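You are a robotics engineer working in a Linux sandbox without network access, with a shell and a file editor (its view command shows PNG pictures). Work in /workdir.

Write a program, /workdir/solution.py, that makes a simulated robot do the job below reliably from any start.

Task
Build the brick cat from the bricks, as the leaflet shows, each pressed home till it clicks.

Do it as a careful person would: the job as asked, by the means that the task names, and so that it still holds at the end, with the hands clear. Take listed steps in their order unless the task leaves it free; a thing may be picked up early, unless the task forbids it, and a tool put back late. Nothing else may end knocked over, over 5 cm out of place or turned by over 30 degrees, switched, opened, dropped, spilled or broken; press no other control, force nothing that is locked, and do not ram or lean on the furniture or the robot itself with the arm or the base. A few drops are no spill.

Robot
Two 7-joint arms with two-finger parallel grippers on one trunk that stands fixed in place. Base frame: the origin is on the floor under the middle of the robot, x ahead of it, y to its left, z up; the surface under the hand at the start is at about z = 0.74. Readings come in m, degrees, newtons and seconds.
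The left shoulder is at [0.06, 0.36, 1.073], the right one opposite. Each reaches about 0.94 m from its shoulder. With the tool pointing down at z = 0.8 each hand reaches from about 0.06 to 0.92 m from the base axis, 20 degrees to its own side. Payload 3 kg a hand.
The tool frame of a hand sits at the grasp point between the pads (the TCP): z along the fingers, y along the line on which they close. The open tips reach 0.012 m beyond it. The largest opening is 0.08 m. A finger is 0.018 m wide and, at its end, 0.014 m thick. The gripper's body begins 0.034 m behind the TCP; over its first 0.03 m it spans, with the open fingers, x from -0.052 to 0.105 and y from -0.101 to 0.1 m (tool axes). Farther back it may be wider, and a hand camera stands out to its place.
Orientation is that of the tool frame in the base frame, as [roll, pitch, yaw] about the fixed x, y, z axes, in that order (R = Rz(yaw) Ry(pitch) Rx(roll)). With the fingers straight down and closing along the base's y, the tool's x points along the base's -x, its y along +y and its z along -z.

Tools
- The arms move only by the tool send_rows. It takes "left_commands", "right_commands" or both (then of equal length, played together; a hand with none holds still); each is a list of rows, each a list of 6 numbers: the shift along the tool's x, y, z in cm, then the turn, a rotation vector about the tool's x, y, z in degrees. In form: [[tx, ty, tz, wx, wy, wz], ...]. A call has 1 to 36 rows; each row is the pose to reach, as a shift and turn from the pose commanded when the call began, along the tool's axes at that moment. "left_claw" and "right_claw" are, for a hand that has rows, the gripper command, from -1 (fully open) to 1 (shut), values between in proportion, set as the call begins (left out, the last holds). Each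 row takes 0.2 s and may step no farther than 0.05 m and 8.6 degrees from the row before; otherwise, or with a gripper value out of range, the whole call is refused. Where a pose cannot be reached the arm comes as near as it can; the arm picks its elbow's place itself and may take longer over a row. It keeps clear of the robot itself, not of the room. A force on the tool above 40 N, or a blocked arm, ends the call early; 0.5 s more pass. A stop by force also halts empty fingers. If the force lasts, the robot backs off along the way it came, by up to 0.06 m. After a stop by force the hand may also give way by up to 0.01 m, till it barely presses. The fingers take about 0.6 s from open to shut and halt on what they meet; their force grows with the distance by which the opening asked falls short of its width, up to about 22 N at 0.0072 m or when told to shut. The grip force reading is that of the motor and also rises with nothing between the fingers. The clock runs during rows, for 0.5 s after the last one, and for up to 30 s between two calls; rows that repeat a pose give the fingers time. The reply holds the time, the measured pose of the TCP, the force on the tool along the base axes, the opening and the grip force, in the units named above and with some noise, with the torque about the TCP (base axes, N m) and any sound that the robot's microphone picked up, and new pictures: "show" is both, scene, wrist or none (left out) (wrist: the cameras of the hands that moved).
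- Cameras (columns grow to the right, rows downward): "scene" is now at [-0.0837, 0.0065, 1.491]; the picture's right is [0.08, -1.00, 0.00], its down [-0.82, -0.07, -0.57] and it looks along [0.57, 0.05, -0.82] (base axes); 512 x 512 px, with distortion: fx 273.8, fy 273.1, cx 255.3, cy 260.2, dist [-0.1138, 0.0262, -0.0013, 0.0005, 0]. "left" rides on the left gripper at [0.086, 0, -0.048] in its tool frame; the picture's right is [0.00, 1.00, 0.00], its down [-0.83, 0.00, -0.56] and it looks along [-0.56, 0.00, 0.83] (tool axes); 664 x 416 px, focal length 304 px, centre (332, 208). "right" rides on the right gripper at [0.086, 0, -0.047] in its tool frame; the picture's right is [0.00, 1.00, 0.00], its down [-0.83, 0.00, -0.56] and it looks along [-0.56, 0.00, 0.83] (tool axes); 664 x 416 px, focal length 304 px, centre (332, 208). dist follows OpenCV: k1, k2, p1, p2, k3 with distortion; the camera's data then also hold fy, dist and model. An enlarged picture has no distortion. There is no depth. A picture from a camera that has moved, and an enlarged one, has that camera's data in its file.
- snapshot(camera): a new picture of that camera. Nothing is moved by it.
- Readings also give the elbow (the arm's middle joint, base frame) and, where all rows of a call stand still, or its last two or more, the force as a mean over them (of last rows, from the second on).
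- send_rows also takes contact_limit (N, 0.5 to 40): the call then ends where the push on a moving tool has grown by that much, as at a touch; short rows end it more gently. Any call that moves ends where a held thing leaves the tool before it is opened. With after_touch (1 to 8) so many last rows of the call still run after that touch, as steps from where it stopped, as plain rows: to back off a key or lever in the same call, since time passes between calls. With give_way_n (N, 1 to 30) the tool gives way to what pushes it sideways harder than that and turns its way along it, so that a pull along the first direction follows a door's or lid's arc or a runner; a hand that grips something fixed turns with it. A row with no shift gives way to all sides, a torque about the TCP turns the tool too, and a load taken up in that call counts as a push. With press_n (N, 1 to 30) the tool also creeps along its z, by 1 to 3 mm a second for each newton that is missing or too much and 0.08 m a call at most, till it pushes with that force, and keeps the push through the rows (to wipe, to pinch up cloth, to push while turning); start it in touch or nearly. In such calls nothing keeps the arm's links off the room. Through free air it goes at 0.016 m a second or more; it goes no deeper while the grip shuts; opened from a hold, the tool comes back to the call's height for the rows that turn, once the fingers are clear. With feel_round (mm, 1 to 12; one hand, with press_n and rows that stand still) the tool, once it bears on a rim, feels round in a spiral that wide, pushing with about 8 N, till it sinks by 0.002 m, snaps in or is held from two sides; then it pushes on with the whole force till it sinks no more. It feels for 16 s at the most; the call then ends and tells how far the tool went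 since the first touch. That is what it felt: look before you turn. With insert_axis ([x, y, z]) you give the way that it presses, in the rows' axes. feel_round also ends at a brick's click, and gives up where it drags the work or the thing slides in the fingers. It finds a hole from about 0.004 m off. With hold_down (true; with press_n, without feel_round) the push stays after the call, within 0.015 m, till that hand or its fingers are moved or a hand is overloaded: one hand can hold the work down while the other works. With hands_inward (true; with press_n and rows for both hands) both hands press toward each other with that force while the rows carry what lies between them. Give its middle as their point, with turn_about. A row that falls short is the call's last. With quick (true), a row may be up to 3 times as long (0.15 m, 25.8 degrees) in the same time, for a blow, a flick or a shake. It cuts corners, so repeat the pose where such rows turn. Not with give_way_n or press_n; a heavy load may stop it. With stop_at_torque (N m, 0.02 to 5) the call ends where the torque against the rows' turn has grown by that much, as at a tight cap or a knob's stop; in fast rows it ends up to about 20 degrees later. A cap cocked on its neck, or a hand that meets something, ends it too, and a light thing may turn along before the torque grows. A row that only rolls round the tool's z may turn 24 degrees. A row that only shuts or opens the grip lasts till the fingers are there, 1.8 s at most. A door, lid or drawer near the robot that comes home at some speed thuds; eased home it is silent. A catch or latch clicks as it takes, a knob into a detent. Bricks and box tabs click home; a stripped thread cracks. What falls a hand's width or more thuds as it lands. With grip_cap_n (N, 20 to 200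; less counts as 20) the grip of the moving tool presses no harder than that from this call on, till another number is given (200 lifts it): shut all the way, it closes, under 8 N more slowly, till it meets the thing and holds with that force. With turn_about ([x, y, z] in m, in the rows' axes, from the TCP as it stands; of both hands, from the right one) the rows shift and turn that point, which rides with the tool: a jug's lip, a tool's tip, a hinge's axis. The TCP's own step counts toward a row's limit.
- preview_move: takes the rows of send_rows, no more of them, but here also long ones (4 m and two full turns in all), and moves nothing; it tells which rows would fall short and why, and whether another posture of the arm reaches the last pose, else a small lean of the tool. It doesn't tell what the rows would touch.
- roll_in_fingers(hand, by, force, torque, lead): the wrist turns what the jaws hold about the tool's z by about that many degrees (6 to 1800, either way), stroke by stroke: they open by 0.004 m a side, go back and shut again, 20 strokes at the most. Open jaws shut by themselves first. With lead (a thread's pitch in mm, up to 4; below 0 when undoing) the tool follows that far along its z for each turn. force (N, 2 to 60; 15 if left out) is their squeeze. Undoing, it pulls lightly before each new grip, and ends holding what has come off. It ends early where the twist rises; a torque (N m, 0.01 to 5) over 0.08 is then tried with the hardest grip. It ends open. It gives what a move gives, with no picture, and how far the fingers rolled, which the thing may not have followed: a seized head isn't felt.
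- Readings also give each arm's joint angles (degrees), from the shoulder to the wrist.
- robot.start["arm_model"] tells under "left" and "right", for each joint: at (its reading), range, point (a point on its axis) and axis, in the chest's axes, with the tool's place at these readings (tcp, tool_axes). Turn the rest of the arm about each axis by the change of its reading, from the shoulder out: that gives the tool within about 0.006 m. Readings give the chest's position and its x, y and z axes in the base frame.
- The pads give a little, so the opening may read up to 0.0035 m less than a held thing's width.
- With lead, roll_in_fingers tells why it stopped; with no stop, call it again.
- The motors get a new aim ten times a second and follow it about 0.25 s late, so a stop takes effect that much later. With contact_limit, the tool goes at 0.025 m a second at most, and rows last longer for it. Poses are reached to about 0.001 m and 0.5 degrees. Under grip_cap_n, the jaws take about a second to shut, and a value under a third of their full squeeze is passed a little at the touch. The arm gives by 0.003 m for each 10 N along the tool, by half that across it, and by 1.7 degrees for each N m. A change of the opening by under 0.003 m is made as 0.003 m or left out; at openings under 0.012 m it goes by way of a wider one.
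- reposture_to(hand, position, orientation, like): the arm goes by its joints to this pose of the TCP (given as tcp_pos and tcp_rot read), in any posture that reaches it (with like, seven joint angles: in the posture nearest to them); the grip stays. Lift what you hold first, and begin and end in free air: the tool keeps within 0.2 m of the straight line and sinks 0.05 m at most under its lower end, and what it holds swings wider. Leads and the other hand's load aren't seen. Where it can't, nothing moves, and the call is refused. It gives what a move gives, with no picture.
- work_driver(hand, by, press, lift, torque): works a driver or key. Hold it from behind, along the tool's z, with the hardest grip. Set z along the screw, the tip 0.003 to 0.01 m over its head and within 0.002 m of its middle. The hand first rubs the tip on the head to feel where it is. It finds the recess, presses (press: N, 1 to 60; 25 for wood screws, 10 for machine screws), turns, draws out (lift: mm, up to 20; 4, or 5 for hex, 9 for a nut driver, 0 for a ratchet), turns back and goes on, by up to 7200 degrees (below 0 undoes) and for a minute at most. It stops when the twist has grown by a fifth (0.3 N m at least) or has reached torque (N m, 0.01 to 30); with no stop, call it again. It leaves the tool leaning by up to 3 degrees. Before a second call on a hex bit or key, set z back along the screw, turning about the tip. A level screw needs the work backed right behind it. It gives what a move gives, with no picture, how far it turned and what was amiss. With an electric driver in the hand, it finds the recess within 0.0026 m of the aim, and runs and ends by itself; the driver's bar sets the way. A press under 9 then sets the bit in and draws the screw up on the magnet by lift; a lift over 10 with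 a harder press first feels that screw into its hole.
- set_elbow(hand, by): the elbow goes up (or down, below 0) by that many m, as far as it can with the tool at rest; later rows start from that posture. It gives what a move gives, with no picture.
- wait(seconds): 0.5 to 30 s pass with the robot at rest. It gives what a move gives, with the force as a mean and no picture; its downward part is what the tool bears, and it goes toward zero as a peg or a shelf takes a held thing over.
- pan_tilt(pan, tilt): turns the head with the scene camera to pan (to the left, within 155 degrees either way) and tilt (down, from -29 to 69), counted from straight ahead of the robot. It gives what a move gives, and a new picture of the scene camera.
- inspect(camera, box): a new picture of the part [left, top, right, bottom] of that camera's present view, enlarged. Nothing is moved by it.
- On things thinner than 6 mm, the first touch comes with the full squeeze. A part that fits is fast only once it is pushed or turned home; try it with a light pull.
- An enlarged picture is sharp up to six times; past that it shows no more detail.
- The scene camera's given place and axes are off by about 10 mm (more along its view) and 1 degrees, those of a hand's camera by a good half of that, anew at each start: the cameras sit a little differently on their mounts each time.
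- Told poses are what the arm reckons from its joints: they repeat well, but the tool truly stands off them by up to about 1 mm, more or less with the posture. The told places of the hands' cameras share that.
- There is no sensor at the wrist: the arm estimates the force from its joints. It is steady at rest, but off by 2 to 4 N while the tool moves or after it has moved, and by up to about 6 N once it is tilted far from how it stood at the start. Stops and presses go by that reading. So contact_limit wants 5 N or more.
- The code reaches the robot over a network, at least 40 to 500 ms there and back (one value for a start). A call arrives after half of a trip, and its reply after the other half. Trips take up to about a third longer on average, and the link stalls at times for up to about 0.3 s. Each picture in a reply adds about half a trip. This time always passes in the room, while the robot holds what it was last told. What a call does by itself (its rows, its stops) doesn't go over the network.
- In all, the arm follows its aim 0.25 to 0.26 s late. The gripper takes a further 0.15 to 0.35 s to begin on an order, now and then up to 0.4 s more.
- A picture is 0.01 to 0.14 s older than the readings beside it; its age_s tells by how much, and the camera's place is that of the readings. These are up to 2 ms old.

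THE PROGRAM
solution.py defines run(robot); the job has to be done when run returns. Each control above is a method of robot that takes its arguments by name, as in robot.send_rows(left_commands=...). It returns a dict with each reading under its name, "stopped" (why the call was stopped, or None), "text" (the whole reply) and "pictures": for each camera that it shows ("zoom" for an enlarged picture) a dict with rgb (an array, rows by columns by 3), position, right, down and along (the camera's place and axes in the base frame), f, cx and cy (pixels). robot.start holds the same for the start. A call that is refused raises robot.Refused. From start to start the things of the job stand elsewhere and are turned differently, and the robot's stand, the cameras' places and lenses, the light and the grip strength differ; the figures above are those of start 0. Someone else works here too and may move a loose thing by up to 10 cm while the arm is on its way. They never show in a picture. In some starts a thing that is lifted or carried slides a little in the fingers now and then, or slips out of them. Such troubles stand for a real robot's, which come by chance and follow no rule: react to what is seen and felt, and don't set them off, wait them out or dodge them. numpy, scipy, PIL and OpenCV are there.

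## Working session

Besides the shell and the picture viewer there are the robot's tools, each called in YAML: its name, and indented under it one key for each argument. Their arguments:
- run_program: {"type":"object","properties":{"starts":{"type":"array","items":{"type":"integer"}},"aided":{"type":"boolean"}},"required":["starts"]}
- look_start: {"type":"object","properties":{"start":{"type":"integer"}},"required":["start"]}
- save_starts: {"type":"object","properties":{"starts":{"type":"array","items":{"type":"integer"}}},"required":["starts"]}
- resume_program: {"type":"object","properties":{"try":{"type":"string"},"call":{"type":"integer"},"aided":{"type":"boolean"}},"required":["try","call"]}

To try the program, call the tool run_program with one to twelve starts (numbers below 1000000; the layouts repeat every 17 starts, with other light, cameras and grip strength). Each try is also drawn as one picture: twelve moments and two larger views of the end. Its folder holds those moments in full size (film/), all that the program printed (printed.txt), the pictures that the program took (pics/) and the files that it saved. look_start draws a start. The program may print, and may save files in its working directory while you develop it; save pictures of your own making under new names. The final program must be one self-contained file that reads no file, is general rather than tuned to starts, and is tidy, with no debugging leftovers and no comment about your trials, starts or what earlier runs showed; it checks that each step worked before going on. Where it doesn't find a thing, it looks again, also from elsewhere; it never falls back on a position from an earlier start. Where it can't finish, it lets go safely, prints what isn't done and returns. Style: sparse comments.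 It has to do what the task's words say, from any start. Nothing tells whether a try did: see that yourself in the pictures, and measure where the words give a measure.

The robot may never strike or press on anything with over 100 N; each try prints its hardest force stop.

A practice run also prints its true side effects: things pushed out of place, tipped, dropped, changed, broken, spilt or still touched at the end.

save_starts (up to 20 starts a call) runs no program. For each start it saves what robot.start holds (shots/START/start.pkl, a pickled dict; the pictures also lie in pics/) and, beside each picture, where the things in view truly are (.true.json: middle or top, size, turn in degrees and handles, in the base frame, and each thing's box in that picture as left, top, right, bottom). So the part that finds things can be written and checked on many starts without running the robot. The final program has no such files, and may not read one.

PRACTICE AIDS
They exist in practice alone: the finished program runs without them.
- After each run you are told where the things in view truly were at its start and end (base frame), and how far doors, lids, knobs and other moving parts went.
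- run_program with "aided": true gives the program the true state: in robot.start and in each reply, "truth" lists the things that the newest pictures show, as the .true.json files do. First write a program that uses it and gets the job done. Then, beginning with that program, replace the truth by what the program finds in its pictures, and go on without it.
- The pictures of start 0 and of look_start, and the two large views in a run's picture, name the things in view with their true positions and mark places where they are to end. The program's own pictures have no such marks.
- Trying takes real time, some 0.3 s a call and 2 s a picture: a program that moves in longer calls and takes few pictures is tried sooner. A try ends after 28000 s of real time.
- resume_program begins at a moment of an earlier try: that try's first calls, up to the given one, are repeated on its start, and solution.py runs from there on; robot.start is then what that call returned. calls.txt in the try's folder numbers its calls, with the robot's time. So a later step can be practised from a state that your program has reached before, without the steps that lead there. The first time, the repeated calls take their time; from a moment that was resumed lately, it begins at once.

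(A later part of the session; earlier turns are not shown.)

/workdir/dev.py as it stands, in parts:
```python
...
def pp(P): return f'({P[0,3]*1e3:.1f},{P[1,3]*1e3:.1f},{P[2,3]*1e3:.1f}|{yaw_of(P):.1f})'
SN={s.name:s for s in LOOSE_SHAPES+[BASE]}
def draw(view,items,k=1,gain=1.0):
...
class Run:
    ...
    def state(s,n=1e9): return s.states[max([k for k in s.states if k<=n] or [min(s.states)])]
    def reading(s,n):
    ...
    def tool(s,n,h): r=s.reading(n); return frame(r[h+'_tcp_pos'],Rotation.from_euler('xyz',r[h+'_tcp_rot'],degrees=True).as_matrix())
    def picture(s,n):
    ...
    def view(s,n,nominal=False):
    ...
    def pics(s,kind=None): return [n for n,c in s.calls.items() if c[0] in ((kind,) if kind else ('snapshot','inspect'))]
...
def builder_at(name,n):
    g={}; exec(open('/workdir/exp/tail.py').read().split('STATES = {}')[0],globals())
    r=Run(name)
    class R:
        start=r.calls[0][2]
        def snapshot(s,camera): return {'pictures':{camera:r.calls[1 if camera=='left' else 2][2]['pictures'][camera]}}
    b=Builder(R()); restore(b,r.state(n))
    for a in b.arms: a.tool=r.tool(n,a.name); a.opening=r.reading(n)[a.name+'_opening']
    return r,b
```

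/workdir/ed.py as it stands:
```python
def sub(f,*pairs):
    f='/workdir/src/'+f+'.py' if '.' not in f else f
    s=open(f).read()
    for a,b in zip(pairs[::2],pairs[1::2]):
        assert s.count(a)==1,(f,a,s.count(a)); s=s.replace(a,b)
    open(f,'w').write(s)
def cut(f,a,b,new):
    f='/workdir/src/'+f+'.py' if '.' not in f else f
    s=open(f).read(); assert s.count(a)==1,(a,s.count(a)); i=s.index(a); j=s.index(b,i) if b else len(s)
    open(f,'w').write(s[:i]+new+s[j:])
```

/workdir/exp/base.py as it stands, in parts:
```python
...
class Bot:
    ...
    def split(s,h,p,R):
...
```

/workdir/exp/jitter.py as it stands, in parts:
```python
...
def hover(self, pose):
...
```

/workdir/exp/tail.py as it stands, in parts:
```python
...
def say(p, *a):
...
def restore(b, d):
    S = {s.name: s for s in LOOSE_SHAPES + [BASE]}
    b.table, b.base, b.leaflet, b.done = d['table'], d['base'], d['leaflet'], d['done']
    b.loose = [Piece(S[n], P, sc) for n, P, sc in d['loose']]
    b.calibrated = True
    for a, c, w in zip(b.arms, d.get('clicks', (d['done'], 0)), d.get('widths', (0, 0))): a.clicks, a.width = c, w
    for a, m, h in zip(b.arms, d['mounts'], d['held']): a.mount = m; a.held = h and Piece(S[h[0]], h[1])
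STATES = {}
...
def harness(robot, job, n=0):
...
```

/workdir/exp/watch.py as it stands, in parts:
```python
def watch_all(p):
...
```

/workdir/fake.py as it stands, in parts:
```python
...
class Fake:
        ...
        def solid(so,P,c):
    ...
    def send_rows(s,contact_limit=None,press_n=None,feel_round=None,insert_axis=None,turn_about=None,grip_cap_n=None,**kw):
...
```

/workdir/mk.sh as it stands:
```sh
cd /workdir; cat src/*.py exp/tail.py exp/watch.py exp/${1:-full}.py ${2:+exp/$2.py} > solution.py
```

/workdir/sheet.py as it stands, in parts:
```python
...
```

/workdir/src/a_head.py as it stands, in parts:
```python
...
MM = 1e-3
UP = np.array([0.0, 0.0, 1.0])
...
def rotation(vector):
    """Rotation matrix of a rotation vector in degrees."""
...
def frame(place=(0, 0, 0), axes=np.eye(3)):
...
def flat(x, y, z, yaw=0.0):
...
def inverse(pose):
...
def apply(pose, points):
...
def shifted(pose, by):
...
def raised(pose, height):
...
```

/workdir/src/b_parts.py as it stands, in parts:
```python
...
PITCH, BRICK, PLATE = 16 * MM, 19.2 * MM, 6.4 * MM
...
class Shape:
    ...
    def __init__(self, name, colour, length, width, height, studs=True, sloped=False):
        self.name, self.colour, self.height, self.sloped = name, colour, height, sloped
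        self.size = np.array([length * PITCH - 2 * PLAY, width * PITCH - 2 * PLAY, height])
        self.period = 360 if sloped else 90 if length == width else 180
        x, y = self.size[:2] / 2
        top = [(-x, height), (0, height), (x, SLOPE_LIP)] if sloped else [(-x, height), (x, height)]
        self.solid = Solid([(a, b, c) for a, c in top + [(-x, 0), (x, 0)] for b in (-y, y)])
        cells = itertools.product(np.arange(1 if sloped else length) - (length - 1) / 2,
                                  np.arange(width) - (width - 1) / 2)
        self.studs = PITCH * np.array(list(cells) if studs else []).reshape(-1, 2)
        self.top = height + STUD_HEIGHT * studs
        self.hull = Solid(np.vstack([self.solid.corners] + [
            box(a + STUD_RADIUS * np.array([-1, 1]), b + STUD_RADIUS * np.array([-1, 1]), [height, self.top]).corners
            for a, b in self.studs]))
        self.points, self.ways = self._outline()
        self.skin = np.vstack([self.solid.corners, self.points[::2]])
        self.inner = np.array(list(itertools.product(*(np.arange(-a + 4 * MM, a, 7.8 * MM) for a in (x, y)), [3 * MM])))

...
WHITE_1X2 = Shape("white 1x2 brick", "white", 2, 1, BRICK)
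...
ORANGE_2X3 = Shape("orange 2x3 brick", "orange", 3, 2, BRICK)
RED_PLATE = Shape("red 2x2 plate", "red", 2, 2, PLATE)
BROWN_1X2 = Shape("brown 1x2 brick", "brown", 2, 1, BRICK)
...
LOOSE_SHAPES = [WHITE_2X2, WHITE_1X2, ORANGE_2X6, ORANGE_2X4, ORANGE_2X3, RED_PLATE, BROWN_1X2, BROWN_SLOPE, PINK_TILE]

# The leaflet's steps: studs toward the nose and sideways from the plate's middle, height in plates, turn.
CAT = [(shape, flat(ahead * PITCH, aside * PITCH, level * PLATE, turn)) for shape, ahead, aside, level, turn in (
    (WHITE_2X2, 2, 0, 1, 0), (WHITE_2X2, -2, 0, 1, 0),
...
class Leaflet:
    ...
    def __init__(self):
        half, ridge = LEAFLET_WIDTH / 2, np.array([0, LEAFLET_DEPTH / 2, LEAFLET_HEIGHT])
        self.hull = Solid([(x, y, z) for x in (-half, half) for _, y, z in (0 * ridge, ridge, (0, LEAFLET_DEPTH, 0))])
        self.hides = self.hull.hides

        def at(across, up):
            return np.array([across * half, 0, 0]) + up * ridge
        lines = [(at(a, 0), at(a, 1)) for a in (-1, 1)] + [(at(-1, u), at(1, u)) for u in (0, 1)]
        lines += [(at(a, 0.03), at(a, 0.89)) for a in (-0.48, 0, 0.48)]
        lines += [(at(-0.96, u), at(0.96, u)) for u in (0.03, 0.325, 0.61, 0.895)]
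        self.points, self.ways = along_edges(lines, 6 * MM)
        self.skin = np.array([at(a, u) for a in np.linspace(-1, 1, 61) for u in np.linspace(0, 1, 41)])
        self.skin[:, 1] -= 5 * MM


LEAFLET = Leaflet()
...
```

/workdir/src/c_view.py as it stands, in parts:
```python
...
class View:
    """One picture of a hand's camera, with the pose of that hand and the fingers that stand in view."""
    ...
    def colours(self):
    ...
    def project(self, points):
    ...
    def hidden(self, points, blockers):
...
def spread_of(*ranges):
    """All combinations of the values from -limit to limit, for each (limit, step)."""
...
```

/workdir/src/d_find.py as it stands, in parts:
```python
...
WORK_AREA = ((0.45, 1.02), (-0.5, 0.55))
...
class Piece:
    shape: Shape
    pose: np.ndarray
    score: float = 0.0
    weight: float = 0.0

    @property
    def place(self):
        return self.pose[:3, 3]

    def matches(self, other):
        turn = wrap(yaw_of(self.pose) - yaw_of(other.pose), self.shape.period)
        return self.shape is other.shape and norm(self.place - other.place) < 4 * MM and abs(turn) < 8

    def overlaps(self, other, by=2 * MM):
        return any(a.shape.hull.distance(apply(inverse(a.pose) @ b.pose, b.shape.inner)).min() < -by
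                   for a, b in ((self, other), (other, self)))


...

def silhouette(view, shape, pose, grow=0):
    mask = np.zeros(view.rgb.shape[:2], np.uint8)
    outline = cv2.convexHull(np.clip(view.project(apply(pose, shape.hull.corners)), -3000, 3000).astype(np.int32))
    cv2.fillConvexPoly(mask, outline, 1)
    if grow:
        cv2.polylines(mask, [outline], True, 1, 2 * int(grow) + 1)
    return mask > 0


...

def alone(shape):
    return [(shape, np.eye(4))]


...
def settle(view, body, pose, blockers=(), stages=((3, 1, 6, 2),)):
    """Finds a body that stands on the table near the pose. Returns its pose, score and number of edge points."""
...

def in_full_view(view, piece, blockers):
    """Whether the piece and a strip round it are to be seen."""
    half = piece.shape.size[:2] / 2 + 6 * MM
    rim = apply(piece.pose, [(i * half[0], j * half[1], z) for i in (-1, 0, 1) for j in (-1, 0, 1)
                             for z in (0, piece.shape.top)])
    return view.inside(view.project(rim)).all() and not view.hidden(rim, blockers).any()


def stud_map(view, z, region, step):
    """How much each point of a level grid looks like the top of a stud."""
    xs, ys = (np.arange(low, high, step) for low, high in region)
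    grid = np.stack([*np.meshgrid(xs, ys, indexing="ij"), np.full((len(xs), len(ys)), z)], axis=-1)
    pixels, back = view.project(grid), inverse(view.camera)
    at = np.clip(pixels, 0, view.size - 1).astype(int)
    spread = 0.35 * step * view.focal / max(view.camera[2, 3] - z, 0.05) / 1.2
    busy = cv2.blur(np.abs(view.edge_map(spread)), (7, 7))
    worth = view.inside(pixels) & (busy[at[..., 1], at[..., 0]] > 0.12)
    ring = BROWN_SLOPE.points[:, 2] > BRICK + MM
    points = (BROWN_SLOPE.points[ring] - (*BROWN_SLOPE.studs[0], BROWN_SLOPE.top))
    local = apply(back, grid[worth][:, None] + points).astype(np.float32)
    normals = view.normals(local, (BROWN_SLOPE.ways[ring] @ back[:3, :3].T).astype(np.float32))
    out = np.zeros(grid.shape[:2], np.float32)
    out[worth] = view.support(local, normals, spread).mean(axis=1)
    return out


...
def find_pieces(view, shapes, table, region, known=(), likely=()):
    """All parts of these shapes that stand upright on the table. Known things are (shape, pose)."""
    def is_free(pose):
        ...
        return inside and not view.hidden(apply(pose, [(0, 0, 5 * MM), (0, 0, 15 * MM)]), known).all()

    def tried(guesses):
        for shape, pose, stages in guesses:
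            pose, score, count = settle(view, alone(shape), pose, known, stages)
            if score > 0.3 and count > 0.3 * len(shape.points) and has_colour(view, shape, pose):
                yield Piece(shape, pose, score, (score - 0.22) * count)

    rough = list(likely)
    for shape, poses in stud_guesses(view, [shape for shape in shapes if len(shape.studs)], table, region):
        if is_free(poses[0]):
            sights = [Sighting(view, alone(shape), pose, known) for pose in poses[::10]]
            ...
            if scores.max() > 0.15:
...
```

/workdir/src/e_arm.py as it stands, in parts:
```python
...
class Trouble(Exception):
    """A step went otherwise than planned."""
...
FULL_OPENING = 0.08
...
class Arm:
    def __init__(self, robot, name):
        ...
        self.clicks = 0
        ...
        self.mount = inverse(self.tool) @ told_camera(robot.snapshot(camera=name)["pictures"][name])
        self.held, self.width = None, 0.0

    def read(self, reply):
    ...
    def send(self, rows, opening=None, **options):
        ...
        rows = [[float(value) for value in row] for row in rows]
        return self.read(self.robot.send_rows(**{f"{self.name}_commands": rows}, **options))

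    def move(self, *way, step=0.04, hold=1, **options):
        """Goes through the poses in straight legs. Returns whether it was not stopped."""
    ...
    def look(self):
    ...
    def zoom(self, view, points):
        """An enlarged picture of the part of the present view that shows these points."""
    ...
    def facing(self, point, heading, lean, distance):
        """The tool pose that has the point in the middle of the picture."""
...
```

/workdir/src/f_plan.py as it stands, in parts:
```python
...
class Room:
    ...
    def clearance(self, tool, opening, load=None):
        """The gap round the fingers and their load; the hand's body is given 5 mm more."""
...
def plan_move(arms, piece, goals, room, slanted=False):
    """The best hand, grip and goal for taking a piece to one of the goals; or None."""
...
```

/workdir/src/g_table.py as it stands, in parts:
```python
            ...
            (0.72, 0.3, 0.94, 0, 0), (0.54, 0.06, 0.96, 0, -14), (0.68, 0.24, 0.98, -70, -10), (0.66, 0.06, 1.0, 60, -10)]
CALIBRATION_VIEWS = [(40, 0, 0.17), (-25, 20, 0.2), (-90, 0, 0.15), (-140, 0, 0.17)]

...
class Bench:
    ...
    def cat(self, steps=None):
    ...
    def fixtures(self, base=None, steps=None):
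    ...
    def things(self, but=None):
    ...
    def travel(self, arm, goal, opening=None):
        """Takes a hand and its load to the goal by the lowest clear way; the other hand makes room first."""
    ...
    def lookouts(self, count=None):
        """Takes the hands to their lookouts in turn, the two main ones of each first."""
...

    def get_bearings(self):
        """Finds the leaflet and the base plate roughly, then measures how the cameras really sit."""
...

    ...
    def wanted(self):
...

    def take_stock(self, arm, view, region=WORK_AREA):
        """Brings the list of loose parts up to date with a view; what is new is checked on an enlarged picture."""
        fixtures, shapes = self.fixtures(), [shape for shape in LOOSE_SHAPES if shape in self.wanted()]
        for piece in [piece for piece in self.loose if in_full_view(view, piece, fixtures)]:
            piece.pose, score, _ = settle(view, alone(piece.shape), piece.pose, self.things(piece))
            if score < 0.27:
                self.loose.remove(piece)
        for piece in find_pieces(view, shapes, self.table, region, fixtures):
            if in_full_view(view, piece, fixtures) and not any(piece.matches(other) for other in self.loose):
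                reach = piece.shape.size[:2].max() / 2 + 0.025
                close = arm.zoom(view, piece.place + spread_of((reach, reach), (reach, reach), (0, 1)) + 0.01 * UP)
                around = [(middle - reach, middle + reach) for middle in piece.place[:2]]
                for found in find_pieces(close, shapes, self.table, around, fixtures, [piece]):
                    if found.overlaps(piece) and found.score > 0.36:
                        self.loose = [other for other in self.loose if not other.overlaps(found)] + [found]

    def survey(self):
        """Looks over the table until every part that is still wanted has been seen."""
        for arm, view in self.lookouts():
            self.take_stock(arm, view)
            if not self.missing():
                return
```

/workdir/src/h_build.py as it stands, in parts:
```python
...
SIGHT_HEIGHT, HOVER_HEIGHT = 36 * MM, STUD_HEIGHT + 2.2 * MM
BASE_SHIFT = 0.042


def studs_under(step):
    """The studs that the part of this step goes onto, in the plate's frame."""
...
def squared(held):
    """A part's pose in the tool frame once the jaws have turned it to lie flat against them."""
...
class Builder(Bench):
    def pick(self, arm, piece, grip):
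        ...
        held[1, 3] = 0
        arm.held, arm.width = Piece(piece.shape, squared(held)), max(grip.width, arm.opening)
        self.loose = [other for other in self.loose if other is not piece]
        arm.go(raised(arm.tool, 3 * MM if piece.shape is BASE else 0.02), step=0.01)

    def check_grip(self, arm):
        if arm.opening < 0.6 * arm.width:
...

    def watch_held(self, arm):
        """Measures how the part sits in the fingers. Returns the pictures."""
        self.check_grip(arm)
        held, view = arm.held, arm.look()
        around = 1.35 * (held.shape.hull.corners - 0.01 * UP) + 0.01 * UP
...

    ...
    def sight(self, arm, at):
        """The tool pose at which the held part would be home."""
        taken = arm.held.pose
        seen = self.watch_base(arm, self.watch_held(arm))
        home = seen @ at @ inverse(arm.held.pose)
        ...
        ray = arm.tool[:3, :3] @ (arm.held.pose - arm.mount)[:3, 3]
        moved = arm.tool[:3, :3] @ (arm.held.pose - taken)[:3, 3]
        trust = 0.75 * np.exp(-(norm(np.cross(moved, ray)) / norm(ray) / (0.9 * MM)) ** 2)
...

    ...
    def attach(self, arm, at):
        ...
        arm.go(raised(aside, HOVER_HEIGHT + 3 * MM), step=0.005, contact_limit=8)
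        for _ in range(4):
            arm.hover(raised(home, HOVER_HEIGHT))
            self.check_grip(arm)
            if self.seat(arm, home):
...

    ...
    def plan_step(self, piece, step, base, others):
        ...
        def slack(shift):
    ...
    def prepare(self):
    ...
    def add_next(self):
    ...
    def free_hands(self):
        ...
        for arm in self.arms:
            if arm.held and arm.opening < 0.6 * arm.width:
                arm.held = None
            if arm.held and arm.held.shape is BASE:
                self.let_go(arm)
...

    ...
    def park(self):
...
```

```bash
cd /workdir; grep -l "left the tool" runs/*/log.txt; cat > t15.py <<'E'
from dev import *
for name in ('020_start103','023_start207','023_start213'):
    r=Run(name)
    for n,c in r.calls.items():
        if c[2].get('stopped') and 'left the tool' in str(c[2]['stopped']):
            h='left' if 'left_commands' in c[1] else 'right'
            st=r.state(n); print(name,n,h,c[2]['stopped'],'base',pp(st['base']),'done',st['done'],[x and x[0] for x in st['held']])
            print('  ',[l for l in c[2]['text'].split('\n') if 'stopp' in l or 'heard' in l], len(c[1][h+'_commands']))
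            for k in range(n-2,n+1): print('  ',k,r.calls[k][0],pp(r.tool(k,h)),r.reading(k)['time_s'],r.reading(k)[h+'_opening'])
E
python t15.py; cat runs/023_start207/printed.txt | head -30; ls runs/023_start207 runs/023_start207/film
```

```text
runs/020_start103/log.txt
runs/023_start207/log.txt
runs/023_start213/log.txt
020_start103 151 left stopped in row 4 (left hand): the held thing left the tool; the commanded pose is now the measured one base (692.4,-28.8,739.8|-106.8) done 1 ['white 2x2 brick', None]
   ['stopped in row 4 (left hand): the held thing left the tool; the commanded pose is now the measured one'] 7
   149 send_rows (781.0,119.5,760.3|-111.1) 348.4 0.0307
   150 send_rows (780.3,119.9,779.9|-111.0) 349.8 0.0307
   151 send_rows (734.4,50.7,802.9|-108.8) 351.1 0.0
023_start207 292 left stopped in row 7 (left hand): the held thing left the tool; the commanded pose is now the measured one base (658.5,-33.6,740.5|-105.6) done 7 ['orange 2x3 brick', None]
   ['heard: thud', 'stopped in row 7 (left hand): the held thing left the tool; the commanded pose is now the measured one'] 11
   290 send_rows (681.7,118.5,760.5|124.1) 720.0 0.0306
   291 send_rows (681.2,118.6,780.9|124.1) 721.7 0.0306
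   292 send_rows (662.7,13.8,866.4|96.8) 724.0 0.0
023_start213 61 right stopped in row 6 (right hand): the held thing left the tool; the commanded pose is now the measured one base (741.3,-95.4,740.1|-74.5) done 0 [None, 'orange 2x6 brick']
   ['stopped in row 6 (right hand): the held thing left the tool; the commanded pose is now the measured one'] 10
   59 send_rows (841.7,-158.0,759.2|-94.2) 161.0 0.0317
   60 send_rows (841.6,-158.1,779.1|-94.2) 162.4 0.0317
   61 send_rows (748.8,-249.8,794.3|-94.0) 164.2 0.0
Step 8: the left hand was held up on its way.
Step 8: the orange 2x3 brick is not to be seen.
Step 8: the orange 2x3 brick is not to be seen.
Step 8: the orange 2x3 brick is not to be seen.
Step 8: the orange 2x3 brick is not to be seen.
Step 8: the orange 2x3 brick is not to be seen.
Step 8: the orange 2x3 brick is not to be seen.
Step 8: the orange 2x3 brick is not to be seen.
Not done: still to be put on are orange 2x3 brick, white 1x2 brick, orange 2x4 brick, pink tile, brown sloped brick, brown sloped brick.
runs/023_start207:
calls.txt
film
film.png
log.pkl
log.txt
pics
printed.txt
solution.py

runs/023_start207/film:
00_0s.png
01_56s.png
02_133s.png
03_246s.png
04_388s.png
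05_599s.png
06_934s.png
07_1161s.png
08_1446s.png
09_1795s.png
10_2342s.png
11_2752s.png
```

```bash
cd /workdir; cat > t11.py <<'E'
from dev import *
r,b=builder_at('023_start207',292)
ims=[]
for n in [k for k in r.pics('snapshot') if k>292][:14]:
    v=r.view(n); p=Piece(ORANGE_2X3,flat(.672,.065,b.table,0))
    best=max((settle(v,alone(p.shape),flat(.672,.065,b.table,y),b.fixtures(),((6,2,10,5),(2,1,4,2))) for y in range(0,180,20)),key=lambda s:s[1]*s[2])
    p.pose=best[0]
    shapes=[s for s in LOOSE_SHAPES if s in b.wanted()]
    F=[q for q in find_pieces(v,shapes,b.table,[(.6,.75),(0,.14)],b.fixtures())]
    print(n,r.calls[n][1],pp(best[0]),f'{best[1]:.2f}',best[2],in_full_view(v,p,b.fixtures()),[(q.shape.name,pp(q.pose),round(q.score,2)) for q in F])
    ims.append(cv2.resize(draw(v,[]),(498,312)))
cv2.imwrite('/tmp/a.png',np.vstack([np.hstack(ims[i:i+3]) for i in (0,3)]))
E
python t11.py
```

```text
294 {'camera': 'left'} (671.5,65.0,740.5|108.7) 0.78 367 False [('orange 2x3 brick', '(671.5,65.0,740.5|108.7)', 0.78), ('brown sloped brick', '(604.7,147.4,740.5|82.5)', 0.7)]
296 {'camera': 'left'} (671.3,64.8,740.5|108.6) 0.77 367 False [('orange 2x3 brick', '(671.3,64.8,740.5|108.6)', 0.77), ('brown sloped brick', '(604.6,147.3,740.5|81.8)', 0.67)]
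298 {'camera': 'left'} (671.2,65.2,740.5|108.7) 0.79 321 False [('orange 2x3 brick', '(671.2,65.2,740.5|108.8)', 0.79)]
301 {'camera': 'right'} (672.1,65.1,740.5|108.6) 0.80 191 False [('orange 2x3 brick', '(672.0,65.1,740.5|108.4)', 0.81)]
303 {'camera': 'right'} (675.8,67.4,740.5|110.7) 0.91 15 False []
306 {'camera': 'left'} (671.0,64.7,740.5|108.6) 0.89 341 False [('orange 2x3 brick', '(671.0,64.7,740.5|108.6)', 0.89), ('orange 2x4 brick', '(652.8,3.7,740.5|73.9)', 0.45), ('brown sloped brick', '(692.1,6.9,740.5|-103.1)', 0.55)]
308 {'camera': 'left'} (670.9,71.3,740.5|24.9) 0.67 44 False [('brown sloped brick', '(604.7,147.1,740.5|81.8)', 0.86)]
310 {'camera': 'left'} (664.0,57.0,740.5|-14.0) 0.00 0 False []
312 {'camera': 'left'} (671.4,64.6,740.5|108.6) 0.79 364 False [('orange 2x3 brick', '(671.4,64.6,740.5|108.6)', 0.8), ('brown sloped brick', '(604.5,147.3,740.5|81.8)', 0.8), ('orange 2x3 brick', '(662.2,6.8,740.5|76.3)', 0.43)]
314 {'camera': 'left'} (671.1,65.2,740.5|108.3) 0.70 359 False [('orange 2x3 brick', '(671.1,65.2,740.5|108.4)', 0.7), ('white 1x2 brick', '(652.8,7.8,740.5|-16.3)', 0.49)]
316 {'camera': 'left'} (671.4,64.9,740.5|108.8) 0.77 298 False [('orange 2x3 brick', '(671.4,64.9,740.5|108.8)', 0.77), ('brown sloped brick', '(604.5,147.4,740.5|81.9)', 0.66)]
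319 {'camera': 'right'} (671.6,65.3,740.5|108.6) 0.85 331 False [('orange 2x3 brick', '(671.6,65.3,740.5|108.6)', 0.85)]
321 {'camera': 'right'} (664.0,57.0,740.5|-14.0) 0.00 0 False []
323 {'camera': 'right'} (664.0,57.0,740.5|-14.0) 0.00 0 False []
```

```bash
cd /workdir
cp -r src /tmp/src_0430
cat > /tmp/p1.py <<'E'
from ed import *
sub('b_parts', "        self.size = np.array([length * PITCH", "        self.mould = (length, width, height, sloped)\n        self.size = np.array([length * PITCH",
 "\n# The leaflet's steps", "TWINS = {False: WHITE_1X2, True: BROWN_1X2}\n\n# The leaflet's steps")
sub('d_find', "    weight: float = 0.0\n", "    weight: float = 0.0\n    tone: float = 0.0\n",
 "return self.shape is other.shape and norm", "return self.shape.mould == other.shape.mould and norm")
cut('d_find', "def silhouette(", "def alone(", '''def silhouette(view, corners, grow=0):
    mask = np.zeros(view.rgb.shape[:2], np.uint8)
    outline = cv2.convexHull(np.clip(view.project(corners), -3000, 3000).round().astype(np.int32))
    cv2.fillConvexPoly(mask, outline, 1)
    cv2.polylines(mask, [outline], True, int(grow > 0), 2 * int(grow) + 2)
    return mask > 0


def brownness(view, shape, pose):
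    """Above zero for a brown part, below for a white one. Glare may whiten a top, so the darker pixels decide."""
    corners = apply(pose, shape.solid.corners)
    inside = silhouette(view, corners)
    if inside.sum() < 10:
        return 0.0
    around = silhouette(view, corners, 0.6 * np.sqrt(inside.sum())) & ~silhouette(view, corners, 2)
    pixels = view.smooth[inside]
    warmth = np.percentile((pixels[:, 0] - pixels[:, 2]) / (pixels.sum(axis=1) + 18), 85)
    return warmth - 0.09 - 0.17 * np.percentile(pixels.mean(axis=1), 25) / (np.median(view.smooth[around]) + 1)


def has_colour(view, shape, pose):
    inside = silhouette(view, apply(pose, shape.hull.corners))
    if inside.sum() < 20 or view.colours[shape.colour][inside].mean() < 0.25:
        return False
    return shape.colour not in ("white", "brown") or (brownness(view, shape, pose) > 0) == (shape.colour == "brown")


''')
cut('d_find', "def in_full_view(", "def stud_map(", '''def in_full_view(view, piece, blockers):
    """Whether the piece's top and a strip round it are to be seen."""
    half = piece.shape.size[:2] / 2 + 6 * MM
    rim = apply(piece.pose, [(i * half[0], j * half[1], z) for i in (-1, 0, 1) for j in (-1, 0, 1)
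                             for z in (0, max(piece.shape.top, 12 * MM))])
    return view.inside(view.project(rim)).all() and not view.hidden(rim, ()).any() and \\
        not view.hidden(rim[1::2], blockers).any()


''')
sub('d_find', '''            if score > 0.3 and count > 0.3 * len(shape.points) and has_colour(view, shape, pose):
                yield Piece(shape, pose, score, (score - 0.22) * count)
''', '''            piece = Piece(shape, pose, score, (score - 0.22) * count)
            if score > 0.3 and count > 0.3 * len(shape.points) and not any(piece.overlaps(Piece(*thing)) for thing in known):
                if has_colour(view, shape, pose) or (score > 0.55 and shape is RED_PLATE):
                    yield piece
''', "    rough = list(likely)\n", "    rough = [piece for piece in likely if is_free(piece.pose)]\n")
sub('b_parts', "        self.skin[:, 1] -= 5 * MM\n", "        self.skin[:, 1] -= 5 * MM\n        self.inner = self.hull.corners\n")
cut('g_table', "    def take_stock(", "    def survey(", '''    def take_stock(self, arm, view, region=WORK_AREA):
        """Brings the list of loose parts up to date with a view; what is new is checked on an enlarged picture."""
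        def is_new(piece):
            return not any(piece.matches(other) for other in self.loose)

        fixtures, shapes = self.fixtures(), [shape for shape in LOOSE_SHAPES if shape in self.wanted()]
        for piece in [piece for piece in self.loose if in_full_view(view, piece, fixtures)]:
            piece.pose, score, _ = settle(view, alone(piece.shape), piece.pose, self.things(piece))
            if score < 0.27:
                self.loose.remove(piece)
            elif piece.shape in TWINS.values():
                piece.tone += brownness(view, piece.shape, piece.pose)
                piece.shape = TWINS[piece.tone > 0]
        for piece in find_pieces(view, shapes, self.table, region, fixtures, self.loose):
            if in_full_view(view, piece, fixtures) and is_new(piece):
                reach = piece.shape.size[:2].max() / 2 + 0.025
                close = arm.zoom(view, piece.place + spread_of((reach, reach), (reach, reach), (0, 1)) + 0.01 * UP)
                around = [(middle - reach, middle + reach) for middle in piece.place[:2]]
                for found in find_pieces(close, shapes, self.table, around, fixtures, [piece] + self.loose):
                    if found.overlaps(piece) and found.score > 0.45 and is_new(found):
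                        found.tone = brownness(close, found.shape, found.pose)
                        self.loose = [other for other in self.loose if not other.overlaps(found)] + [found]

''')
sub('e_arm', '''        return self.read(self.robot.send_rows(**{f"{self.name}_commands": rows}, **options))
''', '''        reply = self.read(self.robot.send_rows(**{f"{self.name}_commands": rows}, **options))
        if self.held and self.opening < 0.6 * self.width:
            shape, self.held, self.lost_at = self.held.shape, None, self.tool[:3, 3]
            raise Trouble(f"the {shape.name} slipped out of the fingers")
        return reply
''', "        self.held, self.width = None, 0.0\n", "        self.held = self.taken = self.lost_at = None\n        self.width = 0.0\n")
cut('h_build', "    def check_grip(", "    def watch_held(", "")
s=open('/workdir/src/h_build.py').read()
s=s.replace("            self.check_grip(arm)\n","").replace("        self.check_grip(arm)\n","")
open('/workdir/src/h_build.py','w').write(s)
sub('h_build', "        arm.held, arm.width = Piece(piece.shape, squared(held)), max(grip.width, arm.opening)\n",
 "        arm.taken, arm.width = squared(held), max(grip.width, arm.opening)\n        arm.held = Piece(piece.shape, arm.taken)\n",
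 "        taken = arm.held.pose\n", "", "(arm.held.pose - taken)", "(arm.held.pose - arm.taken)",
 '''        for _ in range(4):
            arm.hover(raised(home, HOVER_HEIGHT))
''', '''        for aim in AIMS:
            arm.hover(shifted(home, aim + HOVER_HEIGHT * UP))
''', "BASE_SHIFT = 0.042\n", '''BASE_SHIFT = 0.042
# Where to aim, try after try: at the measured place, then round it.
AIMS = [radius * MM * rotation((0, 0, 144 * i))[:, 0] for i, radius in enumerate([0] * 2 + [0.9] * 5 + [1.7] * 5)]
''', '''            if arm.held and arm.opening < 0.6 * arm.width:
                arm.held = None
''', '')
sub('exp/tail.py', "    b.loose = [Piece(S[n], P, sc) for n, P, sc in d['loose']]", "    b.loose = [Piece(S[n], P, sc, tone=0.2 if 'brown' in n else -0.2) for n, P, sc in d['loose']]",
 "a.held = h and Piece(S[h[0]], h[1])", "a.held = h and Piece(S[h[0]], h[1]); a.taken = h and h[1]") if False else None
s=open('/workdir/exp/tail.py').read()
s=s.replace("    b.loose = [Piece(S[n], P, sc) for n, P, sc in d['loose']]", "    b.loose = [Piece(S[n], P, sc, tone=0.2 if 'brown' in n else -0.2) for n, P, sc in d['loose']]").replace("a.held = h and Piece(S[h[0]], h[1])", "a.held = h and Piece(S[h[0]], h[1]); a.taken = h and h[1]")
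open('/workdir/exp/tail.py','w').write(s)
E
PYTHONPATH=. python /tmp/p1.py; cat > t13.py <<'E'
from dev import *
D=pickle.load(open('/tmp/colours.pkl','rb'))
def mk(d): return View(dict(f=d['f'],cx=d['centre'][0]+.5,cy=d['centre'][1]+.5,rgb=d['rgb']),d['tool'],inverse(d['tool'])@d['cam'],.08)
rows={}
for d in D:
    v=mk(d); sh=SN[d['shape']]; rows.setdefault(d['shape'],[]).append((has_colour(v,sh,d['pose']),brownness(v,sh,d['pose'])))
for k,r in rows.items():
    r=np.array(r); print(k,len(r),'fail',int((r[:,0]==0).sum()),np.percentile(r[:,1],[0,1,5,50,95,99,100]).round(3).tolist())
E
python t13.py; grep -n "check_grip" src/*.py; cat runs/023_start207/calls.txt | sed -n '280,292p' | cut -c1-100
```

```text
white 2x2 brick 372 fail 0 [-0.326, -0.301, -0.285, -0.209, -0.107, -0.073, -0.003]
white 1x2 brick 243 fail 0 [-0.287, -0.287, -0.283, -0.219, -0.093, -0.06, -0.026]
brown sloped brick 450 fail 0 [0.094, 0.15, 0.2, 0.274, 0.329, 0.349, 0.366]
red 2x2 plate 170 fail 1 [0.033, 0.169, 0.363, 0.588, 0.635, 0.647, 0.651]
brown 1x2 brick 202 fail 0 [0.013, 0.039, 0.058, 0.218, 0.301, 0.318, 0.32]
pink tile 145 fail 0 [-0.247, -0.247, -0.239, -0.174, -0.022, 0.014, 0.203]
orange 2x3 brick 90 fail 0 [0.398, 0.404, 0.421, 0.465, 0.498, 0.519, 0.52]
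280 696.3 s send_rows
281 698.2 s send_rows
282 699.9 s send_rows
283 700.2 s snapshot
284 706.7 s send_rows
285 710.4 s send_rows
286 710.8 s snapshot
287 715.0 s send_rows
288 715.4 s snapshot
289 718.1 s send_rows
290 720.0 s send_rows
291 721.7 s send_rows
292 724.0 s send_rows
```

```bash
cd /workdir; cat > /tmp/p2.py <<'E'
from ed import *
sub('g_table', "CALIBRATION_VIEWS =", "STANCES = [(0, -20), (70, 0), (-70, 0), (-135, -5), (135, -5), (0, 10)]\nCALIBRATION_VIEWS =",
"    def get_bearings(self):", '''    def look_round(self, place):
        """Takes a hand to look at a place from each side that it can get to."""
        room, arms = self.room(), sorted(self.arms, key=lambda arm: -arm.side * place[1])
        for heading, lean in STANCES:
            for arm, distance in itertools.product(arms, (0.18, 0.21, 0.24, 0.27, 0.3)):
                pose = arm.facing(place, heading, lean, distance)
                if arm.slack(pose) > 0.01 and room.clearance(pose, FULL_OPENING) > 0.045:
                    self.travel(arm, pose, FULL_OPENING)
                    yield arm, arm.look()
                    break

    def get_bearings(self):''')
E
PYTHONPATH=. python /tmp/p2.py
cat > exp/drops.py <<'E'
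def run(robot):
    def job(p):
        watch_all(p)
        rng = np.random.default_rng()
        b = Builder(p); b.get_bearings(); b.survey(); b.prepare()
        k = int(rng.choice([1, 2, 3, 4, 5, 7, 8, 10]))
        while b.done < k: b.add_next()
        pieces = list(b.loose); rng.shuffle(pieces)
        for piece in pieces[:4]:
            try:
                plan = b.plan_step(piece, b.done + b.wanted().index(piece.shape), b.base, b.loose) or plan_move(b.arms, piece, [piece.pose], b.room(piece))
                if not plan: continue
                arm = plan.arm; b.pick(arm, piece, plan.grip)
                top = max(at[2, 3] + s.top for s, at in b.cat())
                spot = apply(b.base, (rng.uniform(-.07, .07), rng.uniform(-.04, .04), top + rng.uniform(.045, .06)))
                way = rotation((0, 0, rng.uniform(0, 360)))[:, 0]
                tool = frame(spot + 0.015 * UP, arm.tool[:3, :3])
                b.travel(arm, shifted(tool, -0.02 * way)); shape = arm.held.shape; arm.held = None
                arm.move(shifted(tool, 0.04 * way), step=0.015, opening=arm.width + 8 * MM)
                say(p, 'DROP', shape.name, spot); STATES[p.n] = dict(state(b), drop=(shape.name, spot))
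                arm.move(raised(arm.tool, 0.03))
                for a, v in b.look_round(np.r_[spot[:2], b.table + 0.02]): pass
            except Trouble as e: say(p, 'X', e)
        for a, v in b.lookouts(4): pass
        b.park()
    harness(robot, job)
E
sh mk.sh drops; python -c "import solution"
```

```text
(no output)
```

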